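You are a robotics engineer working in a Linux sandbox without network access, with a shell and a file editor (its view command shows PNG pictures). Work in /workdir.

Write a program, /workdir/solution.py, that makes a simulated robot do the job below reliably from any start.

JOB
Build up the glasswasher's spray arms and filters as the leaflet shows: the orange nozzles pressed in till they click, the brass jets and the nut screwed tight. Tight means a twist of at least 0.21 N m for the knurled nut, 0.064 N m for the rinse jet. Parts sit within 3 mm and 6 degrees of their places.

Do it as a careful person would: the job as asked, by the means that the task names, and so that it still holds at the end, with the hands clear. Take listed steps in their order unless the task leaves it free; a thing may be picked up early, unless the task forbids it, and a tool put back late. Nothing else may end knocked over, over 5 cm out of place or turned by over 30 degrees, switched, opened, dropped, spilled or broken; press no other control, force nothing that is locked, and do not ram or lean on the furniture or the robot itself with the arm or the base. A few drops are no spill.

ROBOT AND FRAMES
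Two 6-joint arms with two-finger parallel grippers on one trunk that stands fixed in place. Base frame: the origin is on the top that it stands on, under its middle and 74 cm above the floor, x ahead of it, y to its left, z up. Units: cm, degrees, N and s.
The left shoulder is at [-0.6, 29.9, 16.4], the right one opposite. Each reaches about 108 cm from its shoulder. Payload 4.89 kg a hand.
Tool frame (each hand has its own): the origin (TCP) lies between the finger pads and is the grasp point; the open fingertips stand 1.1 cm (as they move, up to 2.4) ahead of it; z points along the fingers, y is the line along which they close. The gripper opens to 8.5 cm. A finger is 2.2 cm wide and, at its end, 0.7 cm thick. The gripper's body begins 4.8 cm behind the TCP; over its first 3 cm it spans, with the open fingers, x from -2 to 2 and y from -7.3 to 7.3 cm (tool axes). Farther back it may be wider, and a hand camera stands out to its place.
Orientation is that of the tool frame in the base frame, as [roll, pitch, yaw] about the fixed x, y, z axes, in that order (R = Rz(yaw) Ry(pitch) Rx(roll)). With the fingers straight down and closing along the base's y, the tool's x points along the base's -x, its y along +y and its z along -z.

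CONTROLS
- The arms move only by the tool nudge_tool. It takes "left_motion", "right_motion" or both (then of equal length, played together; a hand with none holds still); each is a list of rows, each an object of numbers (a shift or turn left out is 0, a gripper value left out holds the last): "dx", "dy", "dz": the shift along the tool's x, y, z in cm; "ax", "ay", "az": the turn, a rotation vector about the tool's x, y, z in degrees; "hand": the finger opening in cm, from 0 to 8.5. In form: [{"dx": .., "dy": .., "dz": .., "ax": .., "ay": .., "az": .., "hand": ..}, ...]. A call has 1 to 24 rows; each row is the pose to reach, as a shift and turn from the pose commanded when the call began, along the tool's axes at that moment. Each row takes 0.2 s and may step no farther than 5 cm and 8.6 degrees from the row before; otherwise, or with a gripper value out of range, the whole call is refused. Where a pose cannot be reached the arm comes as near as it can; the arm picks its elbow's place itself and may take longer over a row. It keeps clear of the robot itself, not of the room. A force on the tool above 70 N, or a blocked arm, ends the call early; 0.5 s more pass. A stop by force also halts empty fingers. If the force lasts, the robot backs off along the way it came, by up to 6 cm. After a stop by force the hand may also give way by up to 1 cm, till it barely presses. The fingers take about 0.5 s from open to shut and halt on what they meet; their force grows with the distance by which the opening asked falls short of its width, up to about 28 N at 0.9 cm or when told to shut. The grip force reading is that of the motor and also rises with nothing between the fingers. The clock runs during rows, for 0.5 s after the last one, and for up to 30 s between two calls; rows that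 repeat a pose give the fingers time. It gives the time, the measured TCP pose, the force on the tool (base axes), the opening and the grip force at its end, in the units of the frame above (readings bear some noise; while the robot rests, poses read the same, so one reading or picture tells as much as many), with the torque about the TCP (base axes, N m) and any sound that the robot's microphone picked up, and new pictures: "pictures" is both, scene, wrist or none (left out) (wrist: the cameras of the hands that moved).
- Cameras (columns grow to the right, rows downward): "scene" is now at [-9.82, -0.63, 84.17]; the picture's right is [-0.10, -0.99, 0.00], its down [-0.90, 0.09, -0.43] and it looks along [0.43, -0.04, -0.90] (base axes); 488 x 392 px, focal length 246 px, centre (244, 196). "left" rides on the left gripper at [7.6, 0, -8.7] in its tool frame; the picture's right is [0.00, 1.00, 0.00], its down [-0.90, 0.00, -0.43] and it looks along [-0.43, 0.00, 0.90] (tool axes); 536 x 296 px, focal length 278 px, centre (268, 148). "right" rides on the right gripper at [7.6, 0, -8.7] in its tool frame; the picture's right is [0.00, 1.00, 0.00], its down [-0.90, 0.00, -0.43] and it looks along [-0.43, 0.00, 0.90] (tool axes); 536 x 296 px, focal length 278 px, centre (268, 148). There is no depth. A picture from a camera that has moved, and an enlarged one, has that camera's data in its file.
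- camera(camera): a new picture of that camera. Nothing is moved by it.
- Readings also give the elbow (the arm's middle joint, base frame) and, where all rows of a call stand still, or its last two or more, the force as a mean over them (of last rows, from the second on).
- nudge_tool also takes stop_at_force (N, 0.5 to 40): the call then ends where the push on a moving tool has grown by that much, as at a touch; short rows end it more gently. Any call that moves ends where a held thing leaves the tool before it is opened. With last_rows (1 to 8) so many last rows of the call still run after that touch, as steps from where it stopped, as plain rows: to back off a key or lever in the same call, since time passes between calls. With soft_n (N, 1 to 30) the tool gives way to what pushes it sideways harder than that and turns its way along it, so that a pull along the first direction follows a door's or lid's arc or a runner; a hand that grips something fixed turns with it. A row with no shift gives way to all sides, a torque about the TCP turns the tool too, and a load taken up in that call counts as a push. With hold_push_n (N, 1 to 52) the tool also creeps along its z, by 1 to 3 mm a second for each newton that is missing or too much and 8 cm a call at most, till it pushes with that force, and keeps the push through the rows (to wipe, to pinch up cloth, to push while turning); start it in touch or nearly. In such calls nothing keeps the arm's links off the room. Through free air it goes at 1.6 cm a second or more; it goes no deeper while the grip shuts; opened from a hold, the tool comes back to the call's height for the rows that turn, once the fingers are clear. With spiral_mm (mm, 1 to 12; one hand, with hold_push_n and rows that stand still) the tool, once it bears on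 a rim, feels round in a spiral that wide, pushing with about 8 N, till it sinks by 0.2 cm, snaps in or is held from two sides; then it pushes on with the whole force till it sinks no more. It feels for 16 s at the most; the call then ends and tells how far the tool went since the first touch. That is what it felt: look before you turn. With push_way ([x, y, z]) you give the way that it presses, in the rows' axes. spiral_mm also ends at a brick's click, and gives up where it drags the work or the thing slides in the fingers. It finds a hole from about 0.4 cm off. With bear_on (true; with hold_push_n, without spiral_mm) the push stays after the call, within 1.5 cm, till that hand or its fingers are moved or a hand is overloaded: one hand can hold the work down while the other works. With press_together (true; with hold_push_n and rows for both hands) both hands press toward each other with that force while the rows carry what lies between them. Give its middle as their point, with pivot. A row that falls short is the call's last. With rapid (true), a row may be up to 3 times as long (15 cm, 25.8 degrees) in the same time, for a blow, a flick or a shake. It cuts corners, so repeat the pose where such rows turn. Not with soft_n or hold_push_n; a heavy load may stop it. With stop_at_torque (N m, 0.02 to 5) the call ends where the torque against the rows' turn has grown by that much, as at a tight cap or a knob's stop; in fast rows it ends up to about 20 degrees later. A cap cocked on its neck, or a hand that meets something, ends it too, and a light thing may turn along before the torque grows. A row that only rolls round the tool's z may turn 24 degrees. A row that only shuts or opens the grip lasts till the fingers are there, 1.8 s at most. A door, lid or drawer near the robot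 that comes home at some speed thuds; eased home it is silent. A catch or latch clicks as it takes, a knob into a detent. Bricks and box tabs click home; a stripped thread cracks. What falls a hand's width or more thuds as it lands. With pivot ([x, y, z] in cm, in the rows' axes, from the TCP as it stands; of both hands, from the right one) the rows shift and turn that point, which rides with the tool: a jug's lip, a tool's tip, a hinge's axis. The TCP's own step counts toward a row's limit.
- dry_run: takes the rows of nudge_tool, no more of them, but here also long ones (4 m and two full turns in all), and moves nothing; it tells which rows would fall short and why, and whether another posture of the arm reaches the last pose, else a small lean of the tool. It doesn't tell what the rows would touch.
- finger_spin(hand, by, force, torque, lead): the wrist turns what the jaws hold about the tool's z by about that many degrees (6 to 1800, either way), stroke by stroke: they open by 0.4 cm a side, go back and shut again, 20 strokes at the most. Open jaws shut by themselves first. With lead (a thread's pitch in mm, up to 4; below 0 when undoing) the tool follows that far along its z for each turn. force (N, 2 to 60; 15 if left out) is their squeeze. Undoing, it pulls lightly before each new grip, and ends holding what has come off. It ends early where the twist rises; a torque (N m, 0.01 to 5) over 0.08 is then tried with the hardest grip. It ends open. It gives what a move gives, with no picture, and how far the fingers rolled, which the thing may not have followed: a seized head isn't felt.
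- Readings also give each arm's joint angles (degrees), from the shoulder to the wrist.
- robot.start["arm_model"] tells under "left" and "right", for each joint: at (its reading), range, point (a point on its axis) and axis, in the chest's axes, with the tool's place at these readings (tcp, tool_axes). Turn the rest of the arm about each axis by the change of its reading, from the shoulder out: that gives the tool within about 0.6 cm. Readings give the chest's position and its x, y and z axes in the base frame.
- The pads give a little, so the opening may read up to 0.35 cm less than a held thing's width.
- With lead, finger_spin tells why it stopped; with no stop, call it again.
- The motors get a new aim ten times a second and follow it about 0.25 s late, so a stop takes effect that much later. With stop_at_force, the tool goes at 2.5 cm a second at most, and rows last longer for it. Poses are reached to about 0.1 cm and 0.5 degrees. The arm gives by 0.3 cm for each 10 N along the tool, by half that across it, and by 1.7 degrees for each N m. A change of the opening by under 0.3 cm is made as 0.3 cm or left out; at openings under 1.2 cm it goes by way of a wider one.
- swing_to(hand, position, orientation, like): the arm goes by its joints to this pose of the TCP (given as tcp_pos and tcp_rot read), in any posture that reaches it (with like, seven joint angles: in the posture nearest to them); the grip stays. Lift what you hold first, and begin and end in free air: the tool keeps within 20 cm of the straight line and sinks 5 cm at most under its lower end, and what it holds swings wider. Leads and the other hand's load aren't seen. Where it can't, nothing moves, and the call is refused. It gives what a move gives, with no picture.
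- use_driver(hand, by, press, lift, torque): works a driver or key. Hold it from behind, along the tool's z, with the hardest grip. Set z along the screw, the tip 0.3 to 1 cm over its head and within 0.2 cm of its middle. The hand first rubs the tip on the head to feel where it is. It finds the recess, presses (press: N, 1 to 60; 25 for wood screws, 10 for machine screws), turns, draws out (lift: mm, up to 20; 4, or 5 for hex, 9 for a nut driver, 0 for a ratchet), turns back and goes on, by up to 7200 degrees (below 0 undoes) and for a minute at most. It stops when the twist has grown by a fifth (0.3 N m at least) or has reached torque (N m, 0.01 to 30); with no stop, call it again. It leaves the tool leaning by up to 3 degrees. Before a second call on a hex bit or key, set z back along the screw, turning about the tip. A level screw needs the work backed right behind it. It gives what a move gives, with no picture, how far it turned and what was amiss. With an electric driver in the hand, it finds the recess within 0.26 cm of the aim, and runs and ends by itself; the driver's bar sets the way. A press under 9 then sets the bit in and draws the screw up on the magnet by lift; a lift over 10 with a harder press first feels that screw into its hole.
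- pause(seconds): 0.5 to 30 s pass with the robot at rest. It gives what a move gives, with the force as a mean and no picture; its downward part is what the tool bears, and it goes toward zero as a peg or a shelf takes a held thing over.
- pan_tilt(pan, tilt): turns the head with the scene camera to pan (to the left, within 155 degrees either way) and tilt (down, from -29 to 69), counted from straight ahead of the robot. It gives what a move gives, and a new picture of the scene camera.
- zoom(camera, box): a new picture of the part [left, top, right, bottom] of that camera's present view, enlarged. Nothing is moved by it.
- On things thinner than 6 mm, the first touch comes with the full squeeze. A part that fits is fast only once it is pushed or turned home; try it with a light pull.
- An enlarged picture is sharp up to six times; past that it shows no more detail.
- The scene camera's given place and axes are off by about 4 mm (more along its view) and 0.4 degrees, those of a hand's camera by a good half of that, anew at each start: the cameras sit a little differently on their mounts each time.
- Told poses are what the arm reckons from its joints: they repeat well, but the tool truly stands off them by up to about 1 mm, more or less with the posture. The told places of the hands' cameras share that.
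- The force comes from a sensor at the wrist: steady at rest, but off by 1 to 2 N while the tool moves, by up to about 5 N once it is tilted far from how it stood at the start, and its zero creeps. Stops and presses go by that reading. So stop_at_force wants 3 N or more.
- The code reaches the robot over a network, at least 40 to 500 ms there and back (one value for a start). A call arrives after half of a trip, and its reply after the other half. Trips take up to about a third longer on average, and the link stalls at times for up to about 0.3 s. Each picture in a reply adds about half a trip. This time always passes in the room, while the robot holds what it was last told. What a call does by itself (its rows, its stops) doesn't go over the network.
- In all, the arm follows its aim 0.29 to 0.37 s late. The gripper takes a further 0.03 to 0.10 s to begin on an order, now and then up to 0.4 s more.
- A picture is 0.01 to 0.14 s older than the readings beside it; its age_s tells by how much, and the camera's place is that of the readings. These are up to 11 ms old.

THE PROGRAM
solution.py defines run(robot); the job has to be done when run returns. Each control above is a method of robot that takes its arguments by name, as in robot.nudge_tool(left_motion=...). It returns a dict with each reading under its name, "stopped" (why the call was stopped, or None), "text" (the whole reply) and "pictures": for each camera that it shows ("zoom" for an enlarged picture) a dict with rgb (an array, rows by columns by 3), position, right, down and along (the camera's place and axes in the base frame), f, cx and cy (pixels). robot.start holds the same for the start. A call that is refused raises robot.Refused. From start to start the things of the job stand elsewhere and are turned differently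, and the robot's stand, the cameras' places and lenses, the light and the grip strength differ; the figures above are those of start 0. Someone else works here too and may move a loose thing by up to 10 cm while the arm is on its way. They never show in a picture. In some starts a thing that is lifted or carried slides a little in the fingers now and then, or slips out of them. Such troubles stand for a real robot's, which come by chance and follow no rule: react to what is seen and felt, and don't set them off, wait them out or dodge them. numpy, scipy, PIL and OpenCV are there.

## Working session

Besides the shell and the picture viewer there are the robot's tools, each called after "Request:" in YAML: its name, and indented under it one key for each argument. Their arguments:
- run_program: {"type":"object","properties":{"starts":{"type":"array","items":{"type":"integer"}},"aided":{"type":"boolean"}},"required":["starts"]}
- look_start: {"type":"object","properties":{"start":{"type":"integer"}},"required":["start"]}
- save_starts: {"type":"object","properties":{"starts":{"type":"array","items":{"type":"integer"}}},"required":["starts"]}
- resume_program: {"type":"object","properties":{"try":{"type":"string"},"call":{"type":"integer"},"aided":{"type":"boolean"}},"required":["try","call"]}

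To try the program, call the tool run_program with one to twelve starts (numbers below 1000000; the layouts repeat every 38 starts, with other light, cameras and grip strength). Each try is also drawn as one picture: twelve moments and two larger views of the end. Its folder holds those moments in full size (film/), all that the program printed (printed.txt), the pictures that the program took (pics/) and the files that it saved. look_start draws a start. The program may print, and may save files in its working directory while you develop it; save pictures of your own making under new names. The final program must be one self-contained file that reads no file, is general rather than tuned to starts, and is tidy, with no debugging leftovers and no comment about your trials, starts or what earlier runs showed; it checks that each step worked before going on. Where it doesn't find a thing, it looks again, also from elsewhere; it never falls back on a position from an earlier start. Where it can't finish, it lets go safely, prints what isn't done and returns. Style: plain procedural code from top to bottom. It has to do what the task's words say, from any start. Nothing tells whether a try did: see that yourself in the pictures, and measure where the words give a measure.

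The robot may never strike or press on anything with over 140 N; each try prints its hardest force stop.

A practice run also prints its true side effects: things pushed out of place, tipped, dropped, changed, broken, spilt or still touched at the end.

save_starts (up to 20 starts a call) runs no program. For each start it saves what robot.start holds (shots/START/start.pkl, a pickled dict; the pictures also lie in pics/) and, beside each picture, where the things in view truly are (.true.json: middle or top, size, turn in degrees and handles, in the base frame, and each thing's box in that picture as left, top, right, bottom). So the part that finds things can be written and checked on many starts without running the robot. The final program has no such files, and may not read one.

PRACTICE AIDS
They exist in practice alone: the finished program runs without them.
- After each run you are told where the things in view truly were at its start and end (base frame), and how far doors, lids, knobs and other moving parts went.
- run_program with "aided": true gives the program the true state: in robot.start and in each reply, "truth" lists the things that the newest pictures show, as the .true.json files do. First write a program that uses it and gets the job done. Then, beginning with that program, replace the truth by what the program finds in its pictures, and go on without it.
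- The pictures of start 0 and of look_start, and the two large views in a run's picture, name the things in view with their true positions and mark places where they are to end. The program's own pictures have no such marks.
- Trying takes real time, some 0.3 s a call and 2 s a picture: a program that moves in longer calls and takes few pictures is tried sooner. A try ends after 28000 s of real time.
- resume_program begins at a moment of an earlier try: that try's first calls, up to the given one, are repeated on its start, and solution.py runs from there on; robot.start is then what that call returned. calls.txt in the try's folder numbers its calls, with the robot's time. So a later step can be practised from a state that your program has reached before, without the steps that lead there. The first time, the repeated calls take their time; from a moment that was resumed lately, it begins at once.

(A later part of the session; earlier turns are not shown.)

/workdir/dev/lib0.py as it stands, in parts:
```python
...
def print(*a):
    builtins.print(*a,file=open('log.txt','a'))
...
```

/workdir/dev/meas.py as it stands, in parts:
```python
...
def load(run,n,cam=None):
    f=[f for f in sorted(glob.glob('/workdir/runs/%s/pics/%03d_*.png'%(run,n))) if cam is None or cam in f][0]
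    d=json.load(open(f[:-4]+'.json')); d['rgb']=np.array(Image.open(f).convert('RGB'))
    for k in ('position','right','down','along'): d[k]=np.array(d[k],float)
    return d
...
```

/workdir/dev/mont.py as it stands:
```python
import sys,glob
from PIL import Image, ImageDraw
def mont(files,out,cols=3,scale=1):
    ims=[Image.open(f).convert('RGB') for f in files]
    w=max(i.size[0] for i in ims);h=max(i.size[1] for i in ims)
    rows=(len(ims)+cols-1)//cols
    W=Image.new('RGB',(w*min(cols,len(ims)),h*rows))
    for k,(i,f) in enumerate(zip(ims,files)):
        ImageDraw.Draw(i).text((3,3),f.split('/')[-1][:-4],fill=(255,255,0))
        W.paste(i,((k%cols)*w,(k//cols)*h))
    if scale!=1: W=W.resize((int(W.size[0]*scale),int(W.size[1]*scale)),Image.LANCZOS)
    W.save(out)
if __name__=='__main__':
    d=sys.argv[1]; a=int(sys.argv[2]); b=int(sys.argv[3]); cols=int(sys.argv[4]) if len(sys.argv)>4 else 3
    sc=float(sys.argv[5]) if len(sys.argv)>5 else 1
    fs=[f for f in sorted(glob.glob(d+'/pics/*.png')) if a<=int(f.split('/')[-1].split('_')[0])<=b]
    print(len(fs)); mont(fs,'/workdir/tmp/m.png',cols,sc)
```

```bash
cd /workdir && python3 - <<'E'
import json,glob
for s in (2,3,7,11):
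    d=(glob.glob('runs/009_start%d'%s)+glob.glob('runs/010_start%d'%s))[0]
    T=json.load(open(d+'/truth.json'))
    print(s,type(T))
    if isinstance(T,dict): T=list(T.values())
    for t in T:
        print('  ',t['name'],t['centre'],t['size'],t['yaw'],t['tilt'])
E
cat dev/t4.py
```

```text
2 <class 'list'>
   sump plate [33.3, 1.0, 8.9] [28.0, 18.0, 15.4] -90.0 0
   filter cup [49.2, -24.9, 1.9] [4.8, 4.8, 3.8] 166.0 0
   fine sieve [33.7, -24.7, 3.3] [4.0, 4.0, 4.2] -117.0 0
   overflow pipe [42.7, -17.9, 5.7] [2.4, 2.3, 9.0] -88.0 0
   bearing ring [23.2, -40.1, 0.5] [4.2, 4.2, 1.0] 162.0 0
   wash arm [30.5, 21.5, 2.4] [24.0, 3.0, 2.4] 0.0 0
   spacer sleeve [45.9, -33.7, 1.7] [3.3, 3.3, 2.2] -96.0 28
   rinse arm [33.7, 29.0, 2.2] [24.0, 2.4, 2.0] -4.0 0
   thrust washer [43.2, -41.5, 0.5] [2.8, 2.8, 1.0] -90.0 0
   knurled nut [16.6, -13.7, 2.2] [3.2, 3.2, 1.9] -15.0 0
   wash nozzle [21.8, -19.3, 2.0] [1.6, 1.6, 2.3] 38.0 90
   rinse jet [10.6, -14.9, 1.0] [1.8, 1.8, 1.9] 148.0 0
   rinse jet [21.2, -30.3, 2.2] [1.8, 1.8, 1.9] -25.0 0
   rinse jet [13.5, -26.5, 1.0] [1.8, 1.8, 1.9] -71.0 0
   rinse jet [14.3, -22.3, 1.0] [1.8, 1.8, 1.9] 35.0 0
   wash nozzle [14.5, 2.5, 0.8] [1.6, 1.6, 2.3] -36.0 90
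   wash nozzle [13.2, 23.8, 0.8] [1.6, 1.6, 2.3] 125.0 90
   wash nozzle [11.3, 17.5, 0.8] [1.6, 1.6, 2.3] 0.0 90
   wash nozzle [12.8, 13.4, 0.8] [1.6, 1.6, 2.3] 131.0 90
   wash nozzle [12.8, 8.5, 0.8] [1.6, 1.6, 2.3] 19.0 90
   blue parts board [30.5, 1.0, 1.4] [72.0, 28.0, 2.8] -90.0 0
   spray arm leaflet [56.4, 1.0, 13.3] [42.0, 19.3, 26.5] -90.0 0
3 <class 'list'>
   sump plate [33.3, 1.0, 8.9] [28.0, 18.0, 15.4] -90.0 0
   filter cup [39.6, -36.8, 2.5] [4.8, 4.8, 3.8] 121.0 20
   fine sieve [39.5, -22.5, 3.3] [4.0, 4.0, 4.2] -90.0 0
   overflow pipe [39.5, -16.8, 5.7] [2.4, 2.3, 9.0] -90.0 0
   bearing ring [26.0, -31.6, 1.7] [4.2, 4.2, 1.0] 53.0 0
   wash arm [30.5, 21.5, 2.4] [24.0, 3.0, 2.4] 0.0 0
   spacer sleeve [49.4, -24.4, 1.1] [3.3, 3.3, 2.2] -36.0 0
   rinse arm [31.3, 31.8, 2.2] [24.0, 2.4, 2.0] 155.0 0
   thrust washer [37.0, -30.0, 1.7] [2.8, 2.8, 1.0] 9.0 0
   knurled nut [19.2, -32.8, 2.2] [3.2, 3.2, 1.9] 129.0 0
   wash nozzle [14.3, -25.6, 0.8] [1.6, 1.6, 2.3] 70.0 90
   rinse jet [12.0, -17.6, 1.0] [1.8, 1.8, 1.9] 175.0 0
   rinse jet [22.5, -23.4, 2.2] [1.8, 1.8, 1.9] -177.0 0
   wash nozzle [19.9, 5.4, 2.0] [1.6, 1.6, 2.3] 127.0 90
   wash nozzle [10.7, 0.7, 0.8] [1.6, 1.6, 2.3] -33.0 90
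   rinse jet [11.3, -9.1, 1.0] [1.8, 1.8, 1.9] 8.0 0
   wash nozzle [14.8, 7.4, 0.8] [1.6, 1.6, 2.3] 167.0 90
   wash nozzle [10.7, 15.2, 0.8] [1.6, 1.6, 2.3] -120.0 90
   wash nozzle [14.9, 11.0, 0.8] [1.6, 1.6, 2.3] 38.0 90
   rinse jet [17.4, -4.3, 2.1] [1.8, 1.8, 1.9] 126.0 90
   blue parts board [30.5, 1.0, 1.4] [72.0, 28.0, 2.8] -90.0 0
   spray arm leaflet [56.4, 1.0, 13.3] [42.0, 19.3, 26.5] -90.0 0
7 <class 'list'>
   sump plate [33.3, -4.0, 8.9] [28.0, 18.0, 15.4] -90.0 0
   filter cup [34.2, -38.6, 3.1] [4.8, 4.8, 3.8] -175.0 0
   fine sieve [46.9, -33.1, 2.1] [4.0, 4.0, 4.2] -6.0 0
   overflow pipe [39.5, -21.8, 5.7] [2.4, 2.3, 9.0] -90.0 0
   bearing ring [32.5, -24.8, 1.7] [4.2, 4.2, 1.0] 56.0 0
   wash arm [30.5, 16.5, 2.4] [24.0, 3.0, 2.4] 0.0 0
   spacer sleeve [38.2, -44.8, 1.1] [3.3, 3.3, 2.2] 177.0 0
   rinse arm [30.5, 24.0, 2.2] [24.0, 2.4, 2.0] 0.0 0
   thrust washer [56.7, -40.9, 0.5] [2.8, 2.8, 1.0] -3.0 0
   knurled nut [15.3, -21.4, 1.2] [3.2, 3.2, 1.9] 50.0 17
   wash nozzle [18.7, -32.8, 2.0] [1.6, 1.6, 2.3] 116.0 90
   wash nozzle [12.0, -31.8, 0.8] [1.6, 1.6, 2.3] -117.0 90
   rinse jet [10.3, -24.0, 1.0] [1.8, 1.8, 1.9] 39.0 0
   wash nozzle [18.2, -5.1, 2.0] [1.6, 1.6, 2.3] -143.0 90
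   wash nozzle [21.9, 5.7, 2.0] [1.6, 1.6, 2.3] 3.0 90
   wash nozzle [15.6, 3.0, 1.1] [1.6, 1.6, 2.3] -139.0 114
   wash nozzle [14.6, -7.1, 0.8] [1.6, 1.6, 2.3] -67.0 90
   rinse jet [14.2, 2.0, 1.0] [1.8, 1.8, 1.9] 7.0 0
   rinse jet [10.9, -4.4, 1.0] [1.8, 1.8, 1.9] -128.0 0
11 <class 'list'>
   sump plate [33.3, 1.0, 8.9] [28.0, 18.0, 15.4] -90.0 0
   filter cup [33.4, -39.5, 1.9] [4.8, 4.8, 3.8] 75.0 0
   fine sieve [46.6, -32.9, 2.1] [4.0, 4.0, 4.2] -19.0 0
   overflow pipe [39.5, -19.5, 5.7] [2.4, 2.3, 9.0] -33.0 0
   bearing ring [22.0, -40.9, 0.5] [4.2, 4.2, 1.0] 29.0 0
   wash arm [30.5, 21.5, 2.4] [24.0, 3.0, 2.4] 0.0 0
   spacer sleeve [40.1, -33.8, 2.3] [3.3, 3.3, 2.2] -115.0 0
   rinse arm [30.5, 29.0, 2.2] [24.0, 2.4, 2.0] 0.0 0
   thrust washer [39.7, -27.5, 1.7] [2.8, 2.8, 1.0] -115.0 0
   knurled nut [25.0, -28.4, 2.2] [3.2, 3.2, 1.9] -156.0 0
   wash nozzle [18.7, -16.5, 2.0] [1.6, 1.6, 2.3] -113.0 90
   rinse jet [12.9, -33.2, 1.0] [1.8, 1.8, 1.9] 21.0 180
   rinse jet [14.9, -18.4, 1.0] [1.8, 1.8, 1.9] -165.0 0
   rinse jet [12.1, -28.1, 1.0] [1.8, 1.8, 1.9] 123.0 180
   wash nozzle [18.5, -13.1, 2.0] [1.6, 1.6, 2.3] 114.0 90
   wash nozzle [12.4, -13.4, 0.8] [1.6, 1.6, 2.3] 93.0 90
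   wash nozzle [10.6, 11.0, 0.8] [1.6, 1.6, 2.3] -133.0 90
   wash nozzle [14.9, 11.3, 0.8] [1.6, 1.6, 2.3] -159.0 90
   rinse jet [21.9, 7.3, 2.2] [1.8, 1.8, 1.9] -87.0 0
   wash nozzle [22.5, 34.6, 2.0] [1.6, 1.6, 2.3] -90.0 90
   blue parts board [30.5, 1.0, 1.4] [72.0, 28.0, 2.8] -90.0 0
   spray arm leaflet [56.3, 4.1, 13.3] [42.0, 19.3, 26.5] -89.0 0
import json
def proj(pic,X):
    v=np.array(X)-np.array(pic['position'])
    return pic['cx']+pic['f']*(v@pic['right'])/(v@pic['along']),pic['cy']+pic['f']*(v@pic['down'])/(v@pic['along'])
def run(robot):
    upd(robot.start); T={}
    def note(r):
        for t in r.get('truth',[]): T[(t['name'],tuple(t['centre']))]=t
        return r
    for h in SIDE:
        p,R=pose(h); move(robot,h,[p[0],p[1],45],R)
    for h in SIDE: swing(robot,h,np.array([40,-35,70,35,90,40.]))
    pic=note(robot.camera(camera='scene'))['pictures']['scene']
    for X in ([17,-33,0],[15,-11,0],[15,11,0],[17,33,0],[36,-35,0],[34,-12,0],[34,11,0],[39,30,0],[54,-33,0]):
        u,v=proj(pic,X); a,b=244/6,196/6
        note(robot.zoom(camera='scene',box=[u-a,v-b,u+a,v+b]))
    swing(robot,'right',ik('right',[30,-10,35],Rdown(0)))
    move(robot,'right',[24,0,24],Rdown(90))
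    note(zoom_at(robot,'right',[10,0,0],2))
    json.dump(list(T.values()),open('truth.json','w'))
```

```bash
cd /workdir && python3 dev/mont.py runs/006_start0 6 60 5 0.6
```

```text
26
```

View /workdir/tmp/m.png

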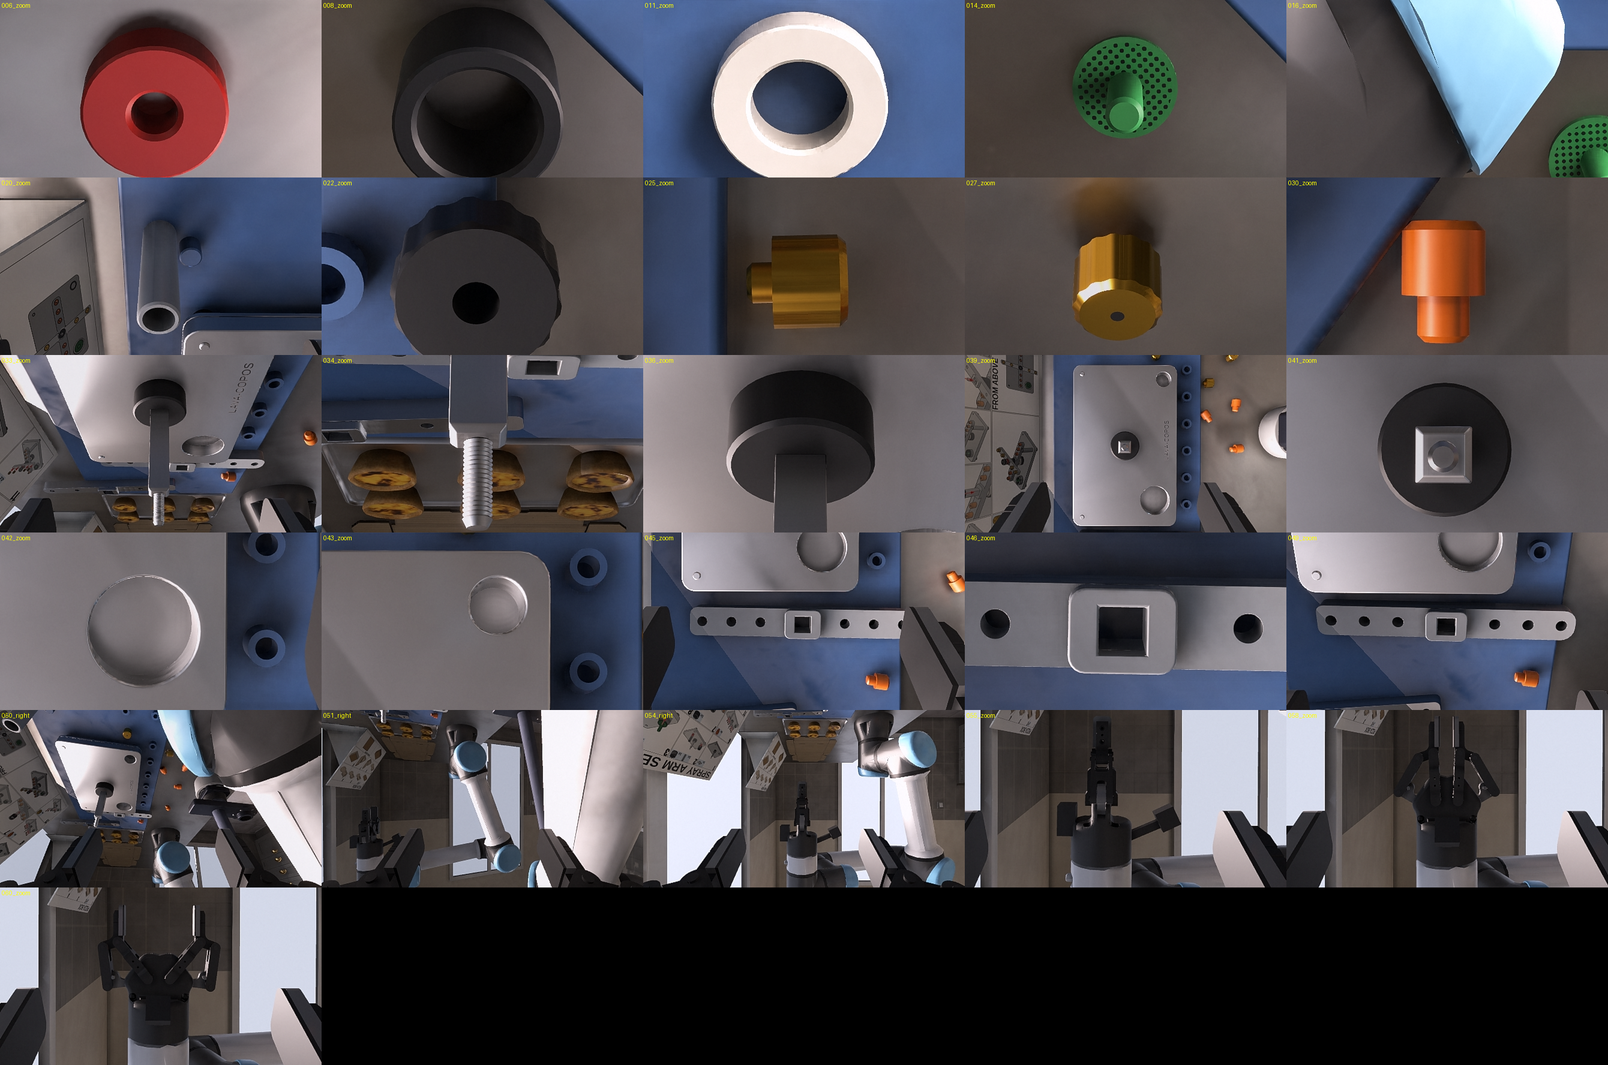

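```bash
cd /workdir && python3 - <<'E'
from PIL import Image
import glob
ims=[Image.open(f).convert('RGB').resize((732,588),Image.LANCZOS) for f in [sorted(glob.glob('runs/009_start%d/pics/*scene.png'%s))[-1] for s in (1,7)]]
W=Image.new('RGB',(1464,588+592))
for i,m in enumerate(ims): W.paste(m,(732*i,0))
W.paste(Image.open('runs/006_start0/pics/058_zoom.png'),(0,588));W.paste(Image.open('runs/006_start0/pics/055_zoom.png'),(536,588))
W.paste(Image.open('runs/006_start0/pics/033_zoom.png'),(0,884));W.paste(Image.open('runs/006_start0/pics/034_zoom.png'),(536,884))
W.save('tmp/m.png')
E
cat runs/006_start0/pics/034_zoom.json; python3 - <<'E'
import json
for s in range(20):
    import glob
    T=json.load(open(glob.glob('/workdir/shots/%d/pics/*scene.true.json'%s)[0]))
    T=T if isinstance(T,list) else T.get('things',T)
    print(s,[(t['name'][:5],t['centre'],t['yaw']) for t in T if t['name'][:4] in('spra','blue','sump')])
E
```

```text
{"position": [30.91, -19.09, 22.36], "right": [-1.0, -0.0021, -0.0045], "down": [-0.005, 0.4932, 0.8699], "along": [0.0003, 0.8699, -0.4932], "f": 1387.5, "cx": 267.5, "cy": -86.0, "age_s": 0.025}0 [('sump ', [30.9, 2.5, 8.9], -90.0), ('spray', [56.4, 1.0, 13.3], -90.0), ('blue ', [30.5, 1.0, 1.4], -90.0)]
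1 [('sump ', [33.3, 1.0, 8.9], -90.0), ('spray', [56.4, 1.0, 13.3], -90.0), ('blue ', [30.5, 1.0, 1.4], -90.0)]
2 [('sump ', [33.3, 1.0, 8.9], -90.0), ('spray', [56.4, 1.0, 13.3], -90.0), ('blue ', [30.5, 1.0, 1.4], -90.0)]
3 [('sump ', [33.3, 1.0, 8.9], -90.0), ('spray', [56.4, 1.0, 13.3], -90.0), ('blue ', [30.5, 1.0, 1.4], -90.0)]
4 [('sump ', [33.3, 1.0, 8.9], -90.0), ('spray', [56.0, 1.5, 13.3], -91.0), ('blue ', [30.5, 1.0, 1.4], -90.0)]
5 [('sump ', [33.3, 1.0, 8.9], -90.0), ('spray', [56.1, 2.7, 13.3], -91.0), ('blue ', [30.5, 1.0, 1.4], -90.0)]
6 [('sump ', [33.3, 6.0, 8.9], -90.0), ('spray', [56.4, 6.0, 13.3], -90.0), ('blue ', [30.5, 6.0, 1.4], -90.0)]
7 [('sump ', [33.3, -4.0, 8.9], -90.0), ('spray', [56.4, -1.4, 13.3], -89.0), ('blue ', [30.5, -4.0, 1.4], -90.0)]
8 [('sump ', [33.3, 1.0, 8.9], -90.0), ('spray', [56.2, 1.2, 13.3], -91.0), ('blue ', [30.5, 1.0, 1.4], -90.0)]
9 [('sump ', [33.3, 1.0, 8.9], -90.0), ('spray', [56.4, 1.0, 13.3], -90.0), ('blue ', [30.5, 1.0, 1.4], -90.0)]
10 [('sump ', [33.3, 1.0, 8.9], -90.0), ('spray', [56.4, 1.0, 13.3], -88.0), ('blue ', [30.5, 1.0, 1.4], -90.0)]
11 [('sump ', [33.3, 1.0, 8.9], -90.0), ('spray', [56.3, 4.1, 13.3], -89.0), ('blue ', [30.5, 1.0, 1.4], -90.0)]
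12 [('sump ', [33.3, 1.0, 8.9], -90.0), ('spray', [56.0, -0.8, 13.3], -90.0), ('blue ', [30.5, 1.0, 1.4], -90.0)]
13 [('sump ', [33.3, 1.0, 8.9], -90.0), ('spray', [56.2, 6.9, 13.3], -89.0), ('blue ', [30.5, 1.0, 1.4], -90.0)]
14 [('sump ', [33.3, 6.0, 8.9], -90.0), ('spray', [56.0, 3.7, 13.3], -89.0), ('blue ', [30.5, 6.0, 1.4], -90.0)]
15 [('sump ', [33.3, 1.0, 8.9], -90.0), ('spray', [56.4, 1.0, 13.3], -90.0), ('blue ', [30.5, 1.0, 1.4], -90.0)]
16 [('sump ', [33.3, 1.0, 8.9], -90.0), ('spray', [56.3, 0.2, 13.3], -90.0), ('blue ', [30.5, 1.0, 1.4], -90.0)]
17 [('sump ', [33.3, 6.0, 8.9], -90.0), ('spray', [56.4, 6.0, 13.3], -90.0), ('blue ', [30.5, 6.0, 1.4], -90.0)]
18 [('sump ', [33.3, 1.0, 8.9], -90.0), ('spray', [56.4, 1.0, 13.3], -90.0), ('blue ', [30.5, 1.0, 1.4], -90.0)]
19 [('sump ', [33.3, 1.0, 8.9], -90.0), ('spray', [56.4, 1.0, 13.3], -90.0), ('blue ', [30.5, 1.0, 1.4], -90.0)]
```

View /workdir/tmp/m.png

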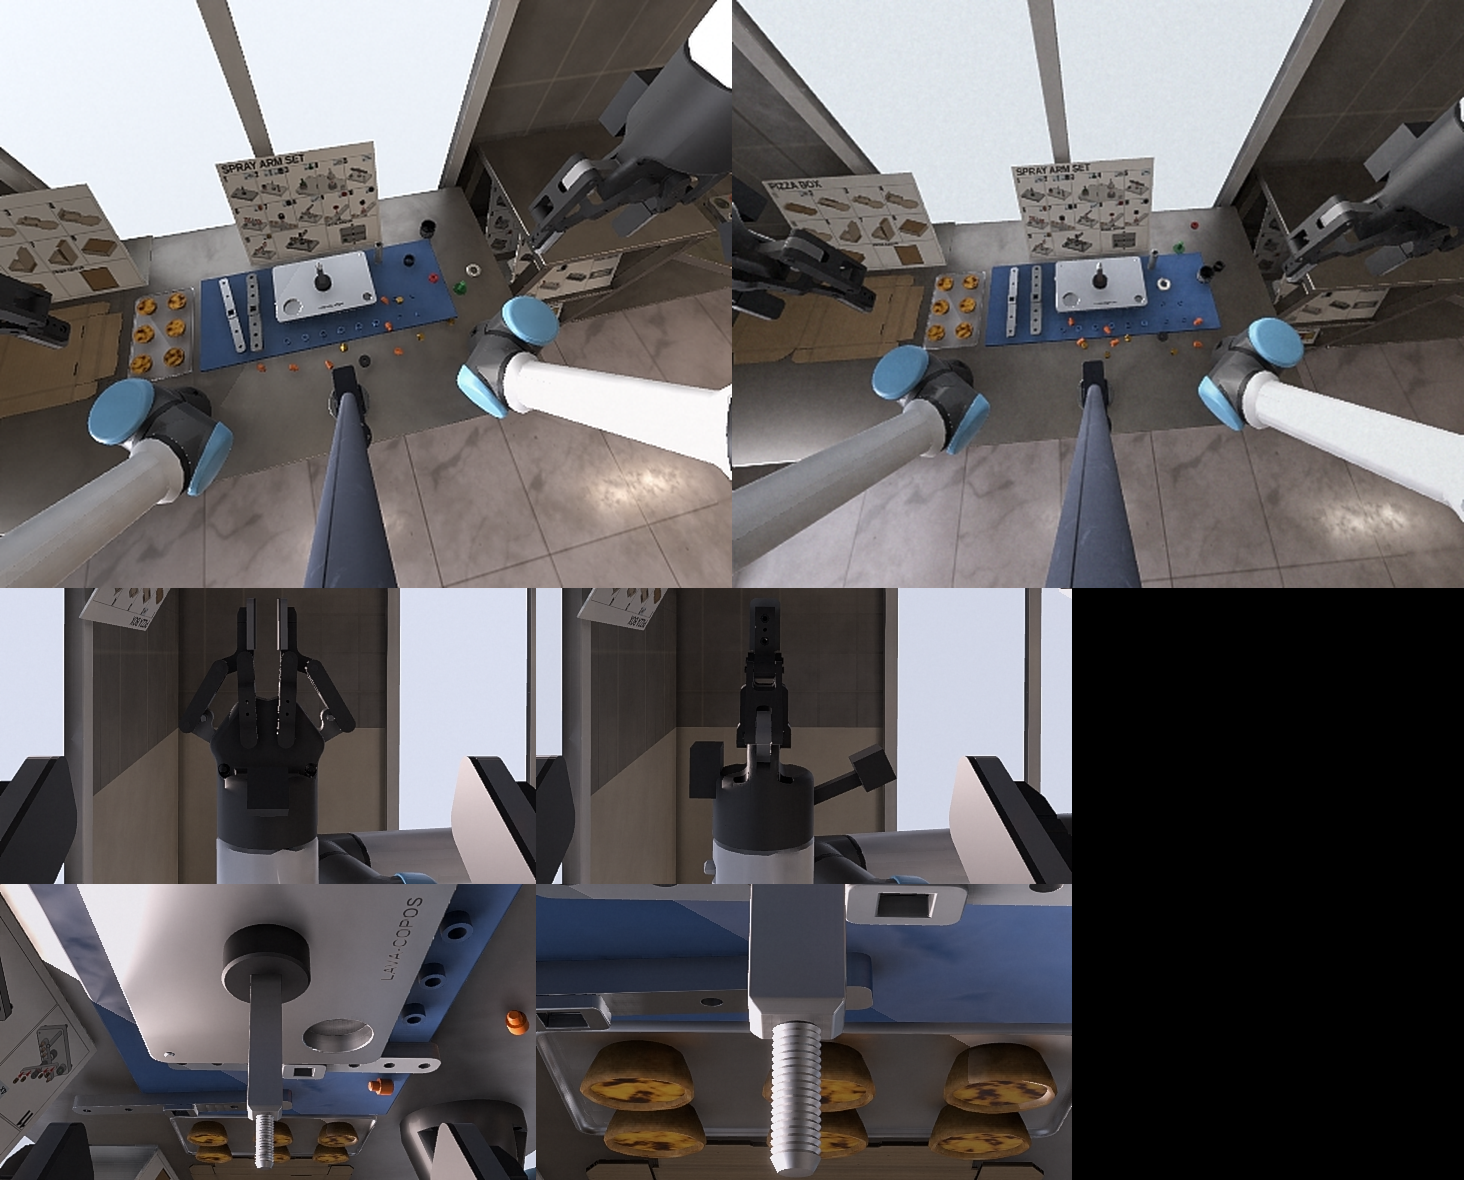

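```bash
cd /workdir && cat > dev/p1_model.py <<'E'
"""Build up the glasswasher's spray arms and filters as the leaflet shows.

The head camera finds the parts and the hand cameras measure them, both by fitting
edge models. Every move is planned clear of what was found. Units: cm, degrees, N.
Poses are 4 x 4 matrices; a part's z axis points up when it is in its place.
"""
import cv2
import numpy as np
from scipy import ndimage
from scipy.spatial.transform import Rotation

RANDOM = np.random.default_rng(0)
READ = {}      # the latest readings
AIM = {}       # hand -> the pose last commanded
LENS = {}      # camera -> correction of its told pose
WORLD = {}     # name -> {"kind", "pose"} of all that has been found
HELD = {}      # hand -> (name, pose in the tool's frame)


# ---------------------------------------------------------------- poses

def shift(x=0.0, y=0.0, z=0.0):
    pose = np.eye(4)
    pose[:3, 3] = x, y, z
    return pose


def turn(axis, degrees):
    i, j = {"x": (1, 2), "y": (2, 0), "z": (0, 1)}[axis]
    c, s = np.cos(np.radians(degrees)), np.sin(np.radians(degrees))
    pose = np.eye(4)
    pose[i, i], pose[i, j], pose[j, i], pose[j, j] = c, -s, s, c
    return pose


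def from_twist(twist):
    """The pose of a shift and a rotation vector."""
    pose = shift(*twist[:3])
    pose[:3, :3] = Rotation.from_rotvec(twist[3:], degrees=True).as_matrix()
    return pose


def to_twist(pose):
    return np.r_[pose[:3, 3], Rotation.from_matrix(pose[:3, :3]).as_rotvec(degrees=True)]


def inverse(pose):
    result = np.eye(4)
    result[:3, :3] = pose[:3, :3].T
    result[:3, 3] = -pose[:3, 3] @ pose[:3, :3]
    return result


def carry(pose, points):
    return np.asarray(points, float) @ pose[:3, :3].T + pose[:3, 3]


def length(vectors):
    return np.linalg.norm(vectors, axis=-1)


def angle(a, b):
    return np.degrees(np.arccos(np.clip(a @ b / length(a) / length(b), -1, 1)))


def heading(vector):
    return np.degrees(np.arctan2(vector[1], vector[0]))


def downward(yaw=0.0, tilt=0.0):
    """Fingers down; a tilt above zero leans the gripper's body toward its camera's side."""
    return turn("z", yaw) @ turn("y", 180 - tilt)


# ---------------------------------------------------------------- shapes

def box(low, high, pose=np.eye(4)):
    """A solid is (pose, half sizes, ring radius); a box has a ring radius below zero."""
    low, high = np.array(low, float), np.array(high, float)
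    return pose @ shift(*(low + high) / 2), (high - low) / 2, -1.0


def tube(outer, inner, low, high, x=0.0, y=0.0, pose=np.eye(4)):
    inner = inner or -outer
    half = np.array([(outer - inner) / 2, 1e3, (high - low) / 2])
    return pose @ shift(x, y, (low + high) / 2), half, (outer + inner) / 2


def placed(solids, pose):
    return [(pose @ own, half, ring) for own, half, ring in solids]


def packed(solids):
    poses, halves, rings = (np.array(column) for column in zip(*solids))
    return np.linalg.inv(poses)[:, :3].astype("f4"), halves.astype("f4"), rings.astype("f4")


def distances(points, pack):
    """Signed distance from each point to the nearest solid."""
    inverses, halves, rings = pack
    local = inverses[:, :, :3] @ points.T.astype("f4") + inverses[:, :, 3:]
    round_ = rings >= 0
    local[round_, 0] = np.hypot(local[round_, 0], local[round_, 1]) - rings[round_, None]
    over = np.abs(local) - halves[:, :, None]
    return (np.sqrt((np.maximum(over, 0) ** 2).sum(1)) + np.minimum(over.max(1), 0)).min(0)


def sweep(profile, x=0.0, y=0.0, core=(0.0, 0.0), pose=np.eye(4)):
    """A profile of (radius, height), led round a point or round a rectangle of half sizes core.

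    It runs upward on outer walls; its two ends only give the slopes of the outermost faces.
    """
    return np.array(profile, float), np.array(core, float), pose @ shift(x, y)


def ring_profile(outer, inner, height, c=0.1):
    loop = [(inner + c, 0), (outer - c, 0), (outer, c), (outer, height - c), (outer - c, height),
            (inner + c, height), (inner, height - c), (inner, c)]
    return loop + loop[:2]


def plug_profile(head, height, c, peg, depth, d):
    return [(0, -depth), (peg - d, -depth), (peg, d - depth), (peg, 0), (head, 0),
            (head, height - c), (head - c, height), (0, height)]


def hole_profile(radius, top, c=0.0):
    mouth = [(radius + c, top), (radius, top - c)] if c else [(radius, top)]
    return [(radius + 1, top)] + mouth + [(radius, top - 1)]


def arm_shape(half_width, thick, hub, hub_half, holes, bore):
    sweeps = [sweep([(0, 0), (0.9, 0), (0.9, thick), (0, thick)], core=(11.1, half_width - 0.9)),
              sweep([(0.4, thick - 1), (0.4, hub), (0, hub)], core=(hub_half - 0.4, half_width - 0.4)),
              sweep(hole_profile(0.02, hub, 0.1), core=(0.78, 0.78))]
    sweeps += [sweep(hole_profile(bore, thick), x) for x in holes]
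    solids = [box((-12, -half_width, 0), (-0.9, half_width, thick)),
              box((0.9, -half_width, 0), (12, half_width, thick)),
              box((-hub_half, -half_width, 0), (hub_half, -0.9, hub)),
              box((-hub_half, 0.9, 0), (hub_half, half_width, hub))]
    return dict(sweeps=sweeps, solids=solids, radius=half_width, low=0.0, high=hub, holes=holes, thick=thick)


def round_shape(profile, solids, radius, low, high):
    return dict(sweeps=[sweep(profile)], solids=solids, radius=radius, low=low, high=high)


BOARD_TOP, PLATE_TOP, HUB_TOP, SQUARE_TOP, THREAD_TOP = 1.2, 3.0, 5.8, 13.4, 15.4
CUP_SEAT, PIPE_SEAT = (-5.15, 9.6), (-6.7, -11.45)
SOCKETS = ([(-10.7, 12.0 - 4.8 * i) for i in range(6)]
           + [(x, y) for x in (-10.0, -4.5) for y in (-19.0, -24.5)])
LEAFLET_FACE = shift(-9.65) @ turn("y", 20)

SHAPES = {
    "board": dict(
        sweeps=[sweep([(0.1, 0), (0.1, BOARD_TOP), (0, BOARD_TOP)], core=(13.9, 35.9))],
        solids=[box((-14, -36, 0), (14, 36, BOARD_TOP)), tube(0.8, 0, 0, 2.8, 9.0, -17.8)]
        + [tube(0.9, 0, 0, 2.2, x, y) for x, y in SOCKETS]),
    "leaflet": dict(
        sweeps=[sweep([(0.1, -0.3), (0.1, 0), (0, 0)], -14.1, core=(14.0, 20.9),
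                      pose=LEAFLET_FACE @ turn("y", 90) @ turn("x", 180))],
        solids=[box((0, -21, 0), (0.4, 21, 28.2), LEAFLET_FACE), box((-1, -21, 0), (10, 21, 24))]),
    "plate": dict(
        sweeps=[sweep([(1.5, 0), (1.5, PLATE_TOP), (0, PLATE_TOP)], core=(7.5, 12.5)),
                sweep(hole_profile(2.5, PLATE_TOP), *CUP_SEAT),
                sweep(hole_profile(1.3, PLATE_TOP), *PIPE_SEAT),
                sweep([(3, PLATE_TOP), (2.45, PLATE_TOP), (2.45, HUB_TOP - 0.15), (2.3, HUB_TOP), (0, HUB_TOP)]),
                sweep([(1, HUB_TOP), (0.05, HUB_TOP), (0.05, SQUARE_TOP - 0.4), (-0.1, SQUARE_TOP),
                       (-0.5, SQUARE_TOP)], core=(0.72, 0.72)),
                sweep([(0.6, SQUARE_TOP), (0.4, SQUARE_TOP), (0.4, THREAD_TOP - 0.15), (0.27, THREAD_TOP),
                       (0, THREAD_TOP)])],
        solids=[box((-9, -14, 0), (9, 14, PLATE_TOP)), tube(2.45, 0, 0, HUB_TOP),
                box((-0.77, -0.77, 0), (0.77, 0.77, SQUARE_TOP)), tube(0.4, 0, 0, THREAD_TOP)]),
    "overflow pipe": round_shape(ring_profile(1.2, 0.9, 9.0, 0.05), [tube(1.2, 0.9, 0, 9)], 1.2, 0, 9.0),
    "filter cup": round_shape([(0, 0), (2.4, 0), (2.4, 3.8), (2.1, 3.8), (2.1, 0.3), (0, 0.3)],
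                              [tube(2.4, 2.1, 0, 3.8), tube(2.4, 0, 0, 0.3)], 2.4, 0, 3.8),
    "fine sieve": round_shape([(0, 0), (2.0, 0), (2.0, 0.3), (0.7, 0.3), (0.7, 4.05), (0.55, 4.2), (0, 4.2)],
                              [tube(2.0, 0, 0, 0.3), tube(0.7, 0, 0, 4.2)], 2.0, 0, 4.2),
    "bearing ring": round_shape(ring_profile(2.1, 1.15, 1.0), [tube(2.1, 1.15, 0, 1)], 2.1, 0, 1.0),
    "wash arm": arm_shape(1.5, 1.8, 2.4, 1.875, (-10.5, -7.5, -4.5, 4.5, 7.5, 10.5), 0.52),
    "wash nozzle": round_shape(plug_profile(0.8, 1.4, 0.15, 0.5, 0.9, 0.1),
                               [tube(0.8, 0, 0, 1.4), tube(0.5, 0, -0.9, 0)], 0.8, -0.9, 1.4),
    "spacer sleeve": round_shape(ring_profile(1.65, 1.22, 2.2), [tube(1.65, 1.22, 0, 2.2)], 1.65, 0, 2.2),
    "rinse arm": arm_shape(1.2, 1.6, 2.0, 1.6, (-10.5, -5.5, 5.5, 10.5), 0.42),
    "thrust washer": round_shape(ring_profile(1.4, 0.45, 1.0), [tube(1.4, 0.45, 0, 1)], 1.4, 0, 1.0),
    "knurled nut": round_shape([(0.42, 1), (0.42, 0), (1.0, 0), (1.0, 0.5), (1.55, 0.5), (1.55, 1.9), (0.42, 1.9),
                                (0.42, 1)], [tube(1.6, 0.42, 0.5, 1.9), tube(1.0, 0.42, 0, 0.5)], 1.6, 0, 1.9),
    "rinse jet": round_shape(plug_profile(0.88, 1.4, 0.15, 0.39, 0.5, 0.1),
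                             [tube(0.9, 0, 0, 1.4), tube(0.39, 0, -0.5, 0)], 0.9, -0.5, 1.4),
}


# ---------------------------------------------------------------- the robot's body

SIDE = {"left": -1, "right": 1}
OTHER = {"left": "right", "right": "left"}
JOINT_LOW = np.array([-165, -90, 8, -60, 10, -170])
JOINT_HIGH = np.array([165, 105, 161, 265, 165, 170])
PARKED = np.array([40.0, -35, 70, 35, 90, 40])
CAMERA = shift(7.6, 0, -8.7) @ turn("y", -25.5) @ turn("z", 90)
ROOM = [box((-40, -90, -9), (90, 90, 0)),                     # the table
        box((66, -90, 0), (90, 90, 120)),                     # the window
        box((18, -90, 0), (90, -59, 120)),                    # the shelf
        box((40, 48, 0), (90, 90, 30)),                       # the next job's things
        tube(5.5, 0, 0, 10), box((0, -2.7, 7), (7.7, 2.7, 10.5)),
        tube(2.0, 0, 0, 80, pose=shift(0, 0, 10) @ turn("y", -11)),
        tube(7.6, 0, 0, 23, 6, 42), tube(7.6, 0, 0, 23, 6, -42)]


def arm_frames(hand, q):
    """Frames at the shoulder, the elbow, the first wrist joint and the tool."""
    side = SIDE[hand]
    shoulder = shift(6, -42 * side, 16.4) @ turn("z", side * q[0]) @ turn("y", q[1])
    elbow = shoulder @ shift(z=42.5) @ turn("y", q[2])
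    wrist = elbow @ shift(z=39.2) @ turn("y", -q[3])
    tool = (wrist @ shift(10, 13.4 * side) @ turn("x", side * (90 - q[4])) @ turn("y", 180)
            @ turn("z", side * q[5]) @ shift(z=24.2))
    return shoulder, elbow, wrist, tool


def joints_for(hand, tool):
    """The joint angles that reach a pose with the elbow up, or None."""
    side = SIDE[hand]
    wrist = carry(tool, (0, 0, -24.2)) - (6, -42 * side, 16.4)
    radius = length(wrist[:2])
    if radius < 16:
        return None
    swing = heading(wrist) - side * np.degrees(np.arcsin(13.4 / radius))
    m = turn("z", -swing) @ tool @ turn("y", 180)
    pitch, roll, spin = np.degrees([np.arctan2(m[0, 2], m[2, 2]), np.arcsin(np.clip(-m[1, 2], -1, 1)),
                                    np.arctan2(m[1, 0], m[1, 1])])
    x, _, z = carry(turn("z", -swing), wrist) - carry(turn("y", pitch), (10, 0, 0))
    bend = (x * x + z * z - 42.5 ** 2 - 39.2 ** 2) / (2 * 42.5 * 39.2)
    if abs(bend) > 1:
        return None
    elbow = np.degrees(np.arccos(bend))
    lift = np.degrees(np.arctan2(x, z) - np.arctan2(39.2 * np.sqrt(1 - bend ** 2), 42.5 + 39.2 * bend))
    q = np.array([side * swing, lift, elbow, lift + elbow - pitch, 90 - side * roll, -side * spin])
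    return q if (q > JOINT_LOW).all() and (q < JOINT_HIGH).all() else None


def joints_now(hand):
    return np.delete(READ[hand + "_joint angles"], 2)


def tool_now(hand):
    pose = shift(*READ[hand + "_tcp_pos"])
    pose[:3, :3] = Rotation.from_euler("xyz", READ[hand + "_tcp_rot"], degrees=True).as_matrix()
    return pose


def fingertip(opening):
    """How far the fingertips stand ahead of the TCP."""
    return np.sqrt(5.75 ** 2 - (opening / 2 - 0.55) ** 2) - 3.3


def finger_solids(opening):
    tip, half = fingertip(opening), opening / 2
    finger = [box((-1.1, half, tip - 1.3), (1.1, half + 0.7, tip)),
              box((-1.3, half, tip - 6), (1.3, half + 1.5, tip - 1.3))]
    return finger + placed(finger, turn("z", 180))


def hand_balls(opening):
    """Balls (x, y, z, radius with a margin) that cover the gripper, in the tool's frame."""
    tip, half = fingertip(opening), opening / 2
    balls = [(x, half + y, tip - z, 0.04) for x in (-1.1, -0.37, 0.37, 1.1)
             for y, z in ((0, 0), (0.7, 0), (0, 0.7), (0.7, 0.7), (1.4, 1.4), (0, 1.6), (1.4, 2.5), (0, 2.7),
                          (1.4, 3.6))]
    balls += [(0, half + 1.3, tip - 5.1, 2.0), (0, 5.0 + half / 5, -5.6, 2.2), (0, 4.8 + half / 5, -7.8, 2.2),
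              (0, (half + 6) / 2, -4.3, 2.0), (0, 1.1, -6.9, 2.2), (0, 2.8, -6.9, 2.2), (0, 1.8, -9.2, 2.7),
              (-4.1, 0.6, -9.8, 2.2), (-4.1, 0.6, -11.4, 2.2)]
    balls += [(x, -y, z, r) for x, y, z, r in balls]
    balls += [(7.9, 0, -10.3, 3.0), (5, 0, -12, 2.0), (0, 0, -12, 4.4), (0, 0, -15, 4.6), (0, 0, -18.5, 5.0),
              (0, 0, -22, 5.2), (0, 0, -26, 5.4)]
    return np.array(balls)


def arm_balls(hand, q):
    """Balls over the forearm and the wrist, and the upper arm as a solid."""
    side = SIDE[hand]
    shoulder, elbow, wrist, _ = arm_frames(hand, q)
    centres = np.r_[carry(elbow, [(0, 0, z) for z in (0, 7, 14, 21, 27, 33, 39)]),
                    carry(wrist, [(0, 6.5 * side, 0), (-2, 13.4 * side, 0), (4, 13.4 * side, 0)])]
    upper = [tube(5.4, 0, 0, 42.5, 0, 13.8 * side, shoulder),
             tube(6.2, 0, -21, 21, pose=shoulder @ turn("x", 90))]
    upper[1] = tube(6.2, 0, 0, 21, pose=shoulder @ turn("x", -90 * side))
    return np.c_[centres, np.full(len(centres), 5.6)], upper


def moved_balls(pose, balls):
    return np.c_[carry(pose, balls[:, :3]), balls[:, 3]]


def part_balls(kind):
    shape = SHAPES[kind]
    if "holes" in shape:
        return np.array([(x, 0, 1.2, 1.8) for x in np.linspace(-11, 11, 12)])
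    heights = np.linspace(shape["low"], shape["high"], 4)
    return np.array([(shape["radius"] * np.cos(a), shape["radius"] * np.sin(a), z, 0.0)
                     for a in np.arange(8) * np.pi / 4 for z in heights])


def obstacles(hand, without=()):
    """All that this hand and its arm must keep clear of."""
    solids = list(ROOM)
    skipped = set(without) | {name for name, _ in HELD.values()}
    for name, thing in WORLD.items():
        if name not in skipped:
            solids += placed(SHAPES[thing["kind"]]["solids"], thing["pose"])
    if "board" in WORLD:
        solids.append(box((-16, 37.5, 0), (16, 70, 4), WORLD["board"]["pose"]))   # the baking tray
    shoulder, elbow, _, tool = arm_frames(OTHER[hand], PARKED)
    solids += arm_balls(OTHER[hand], PARKED)[1] + [tube(6, 0, -6, 45, pose=elbow), tube(10, 0, -30, 2, pose=tool)]
    return packed(solids)


def clearance(hand, tool, balls, pack, q=None):
    """The least gap round the gripper's balls and its arm at a pose; below zero where it won't do."""
    q = joints_for(hand, tool) if q is None else q
    if q is None:
        return -99.0
    arm, upper = arm_balls(hand, q)
    gripper = moved_balls(tool, balls)
    every = np.r_[gripper, arm]
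    return min((distances(every[:, :3], pack) - every[:, 3]).min(),
               (distances(gripper[:, :3], packed(upper)) - gripper[:, 3]).min() - 0.5)
E
sed -i '/tube(6.2, 0, -21, 21, pose=shoulder @ turn("x", 90))\]/{s/tube(6.2, 0, -21, 21, pose=shoulder @ turn("x", 90))/tube(6.2, 0, 0, 21, pose=shoulder @ turn("x", -90 * side))/}; /^    upper\[1\] = /d' dev/p1_model.py
python3 - <<'E'
import time
exec(open('/workdir/dev/p1_model.py').read())
L={}; exec(open('/workdir/dev/lib0.py').read(),L)
for h in SIDE:
  for q in ([20,10,80,70,70,40],[-20,-10,120,130,110,-100]):
    T=arm_frames(h,q)[3]; p,R=L['fk'](h,q); print(np.abs(T[:3,3]-p).max(),np.abs(T[:3,:3]-R).max(),joints_for(h,T))
print(np.abs(downward(30,20)[:3,:3]-L['Rdown'](30,20)).max(), CAMERA.round(2), downward(0,30).round(2))
WORLD['board']=dict(kind='board',pose=shift(30.5,1)); WORLD['plate']=dict(kind='plate',pose=shift(33.3,1,1.2))
pk=obstacles('right'); b=hand_balls(3); t=time.time()
for i in range(100): c=clearance('right',shift(30,-25,6)@downward(),b,pk)
print(c,time.time()-t,len(b))
E
```

```text
7.993605777301127e-15 1.3877787807814457e-16 [20. 10. 80. 70. 70. 40.]
2.1316282072803006e-14 4.163336342344337e-16 [ -20.  -10.  120.  130.  110. -100.]
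7.993605777301127e-15 1.3877787807814457e-16 [20. 10. 80. 70. 70. 40.]
2.1316282072803006e-14 4.163336342344337e-16 [ -20.  -10.  120.  130.  110. -100.]
2.220446049250313e-16 [[ 0.   -0.9  -0.43  7.6 ]
 [ 1.    0.    0.    0.  ]
 [ 0.   -0.43  0.9  -8.7 ]
 [ 0.    0.    0.    1.  ]] [[-0.87  0.    0.5   0.  ]
 [ 0.    1.    0.    0.  ]
 [-0.5   0.   -0.87  0.  ]
 [ 0.    0.    0.    1.  ]]
2.38902135848999 0.02650737762451172 97
```

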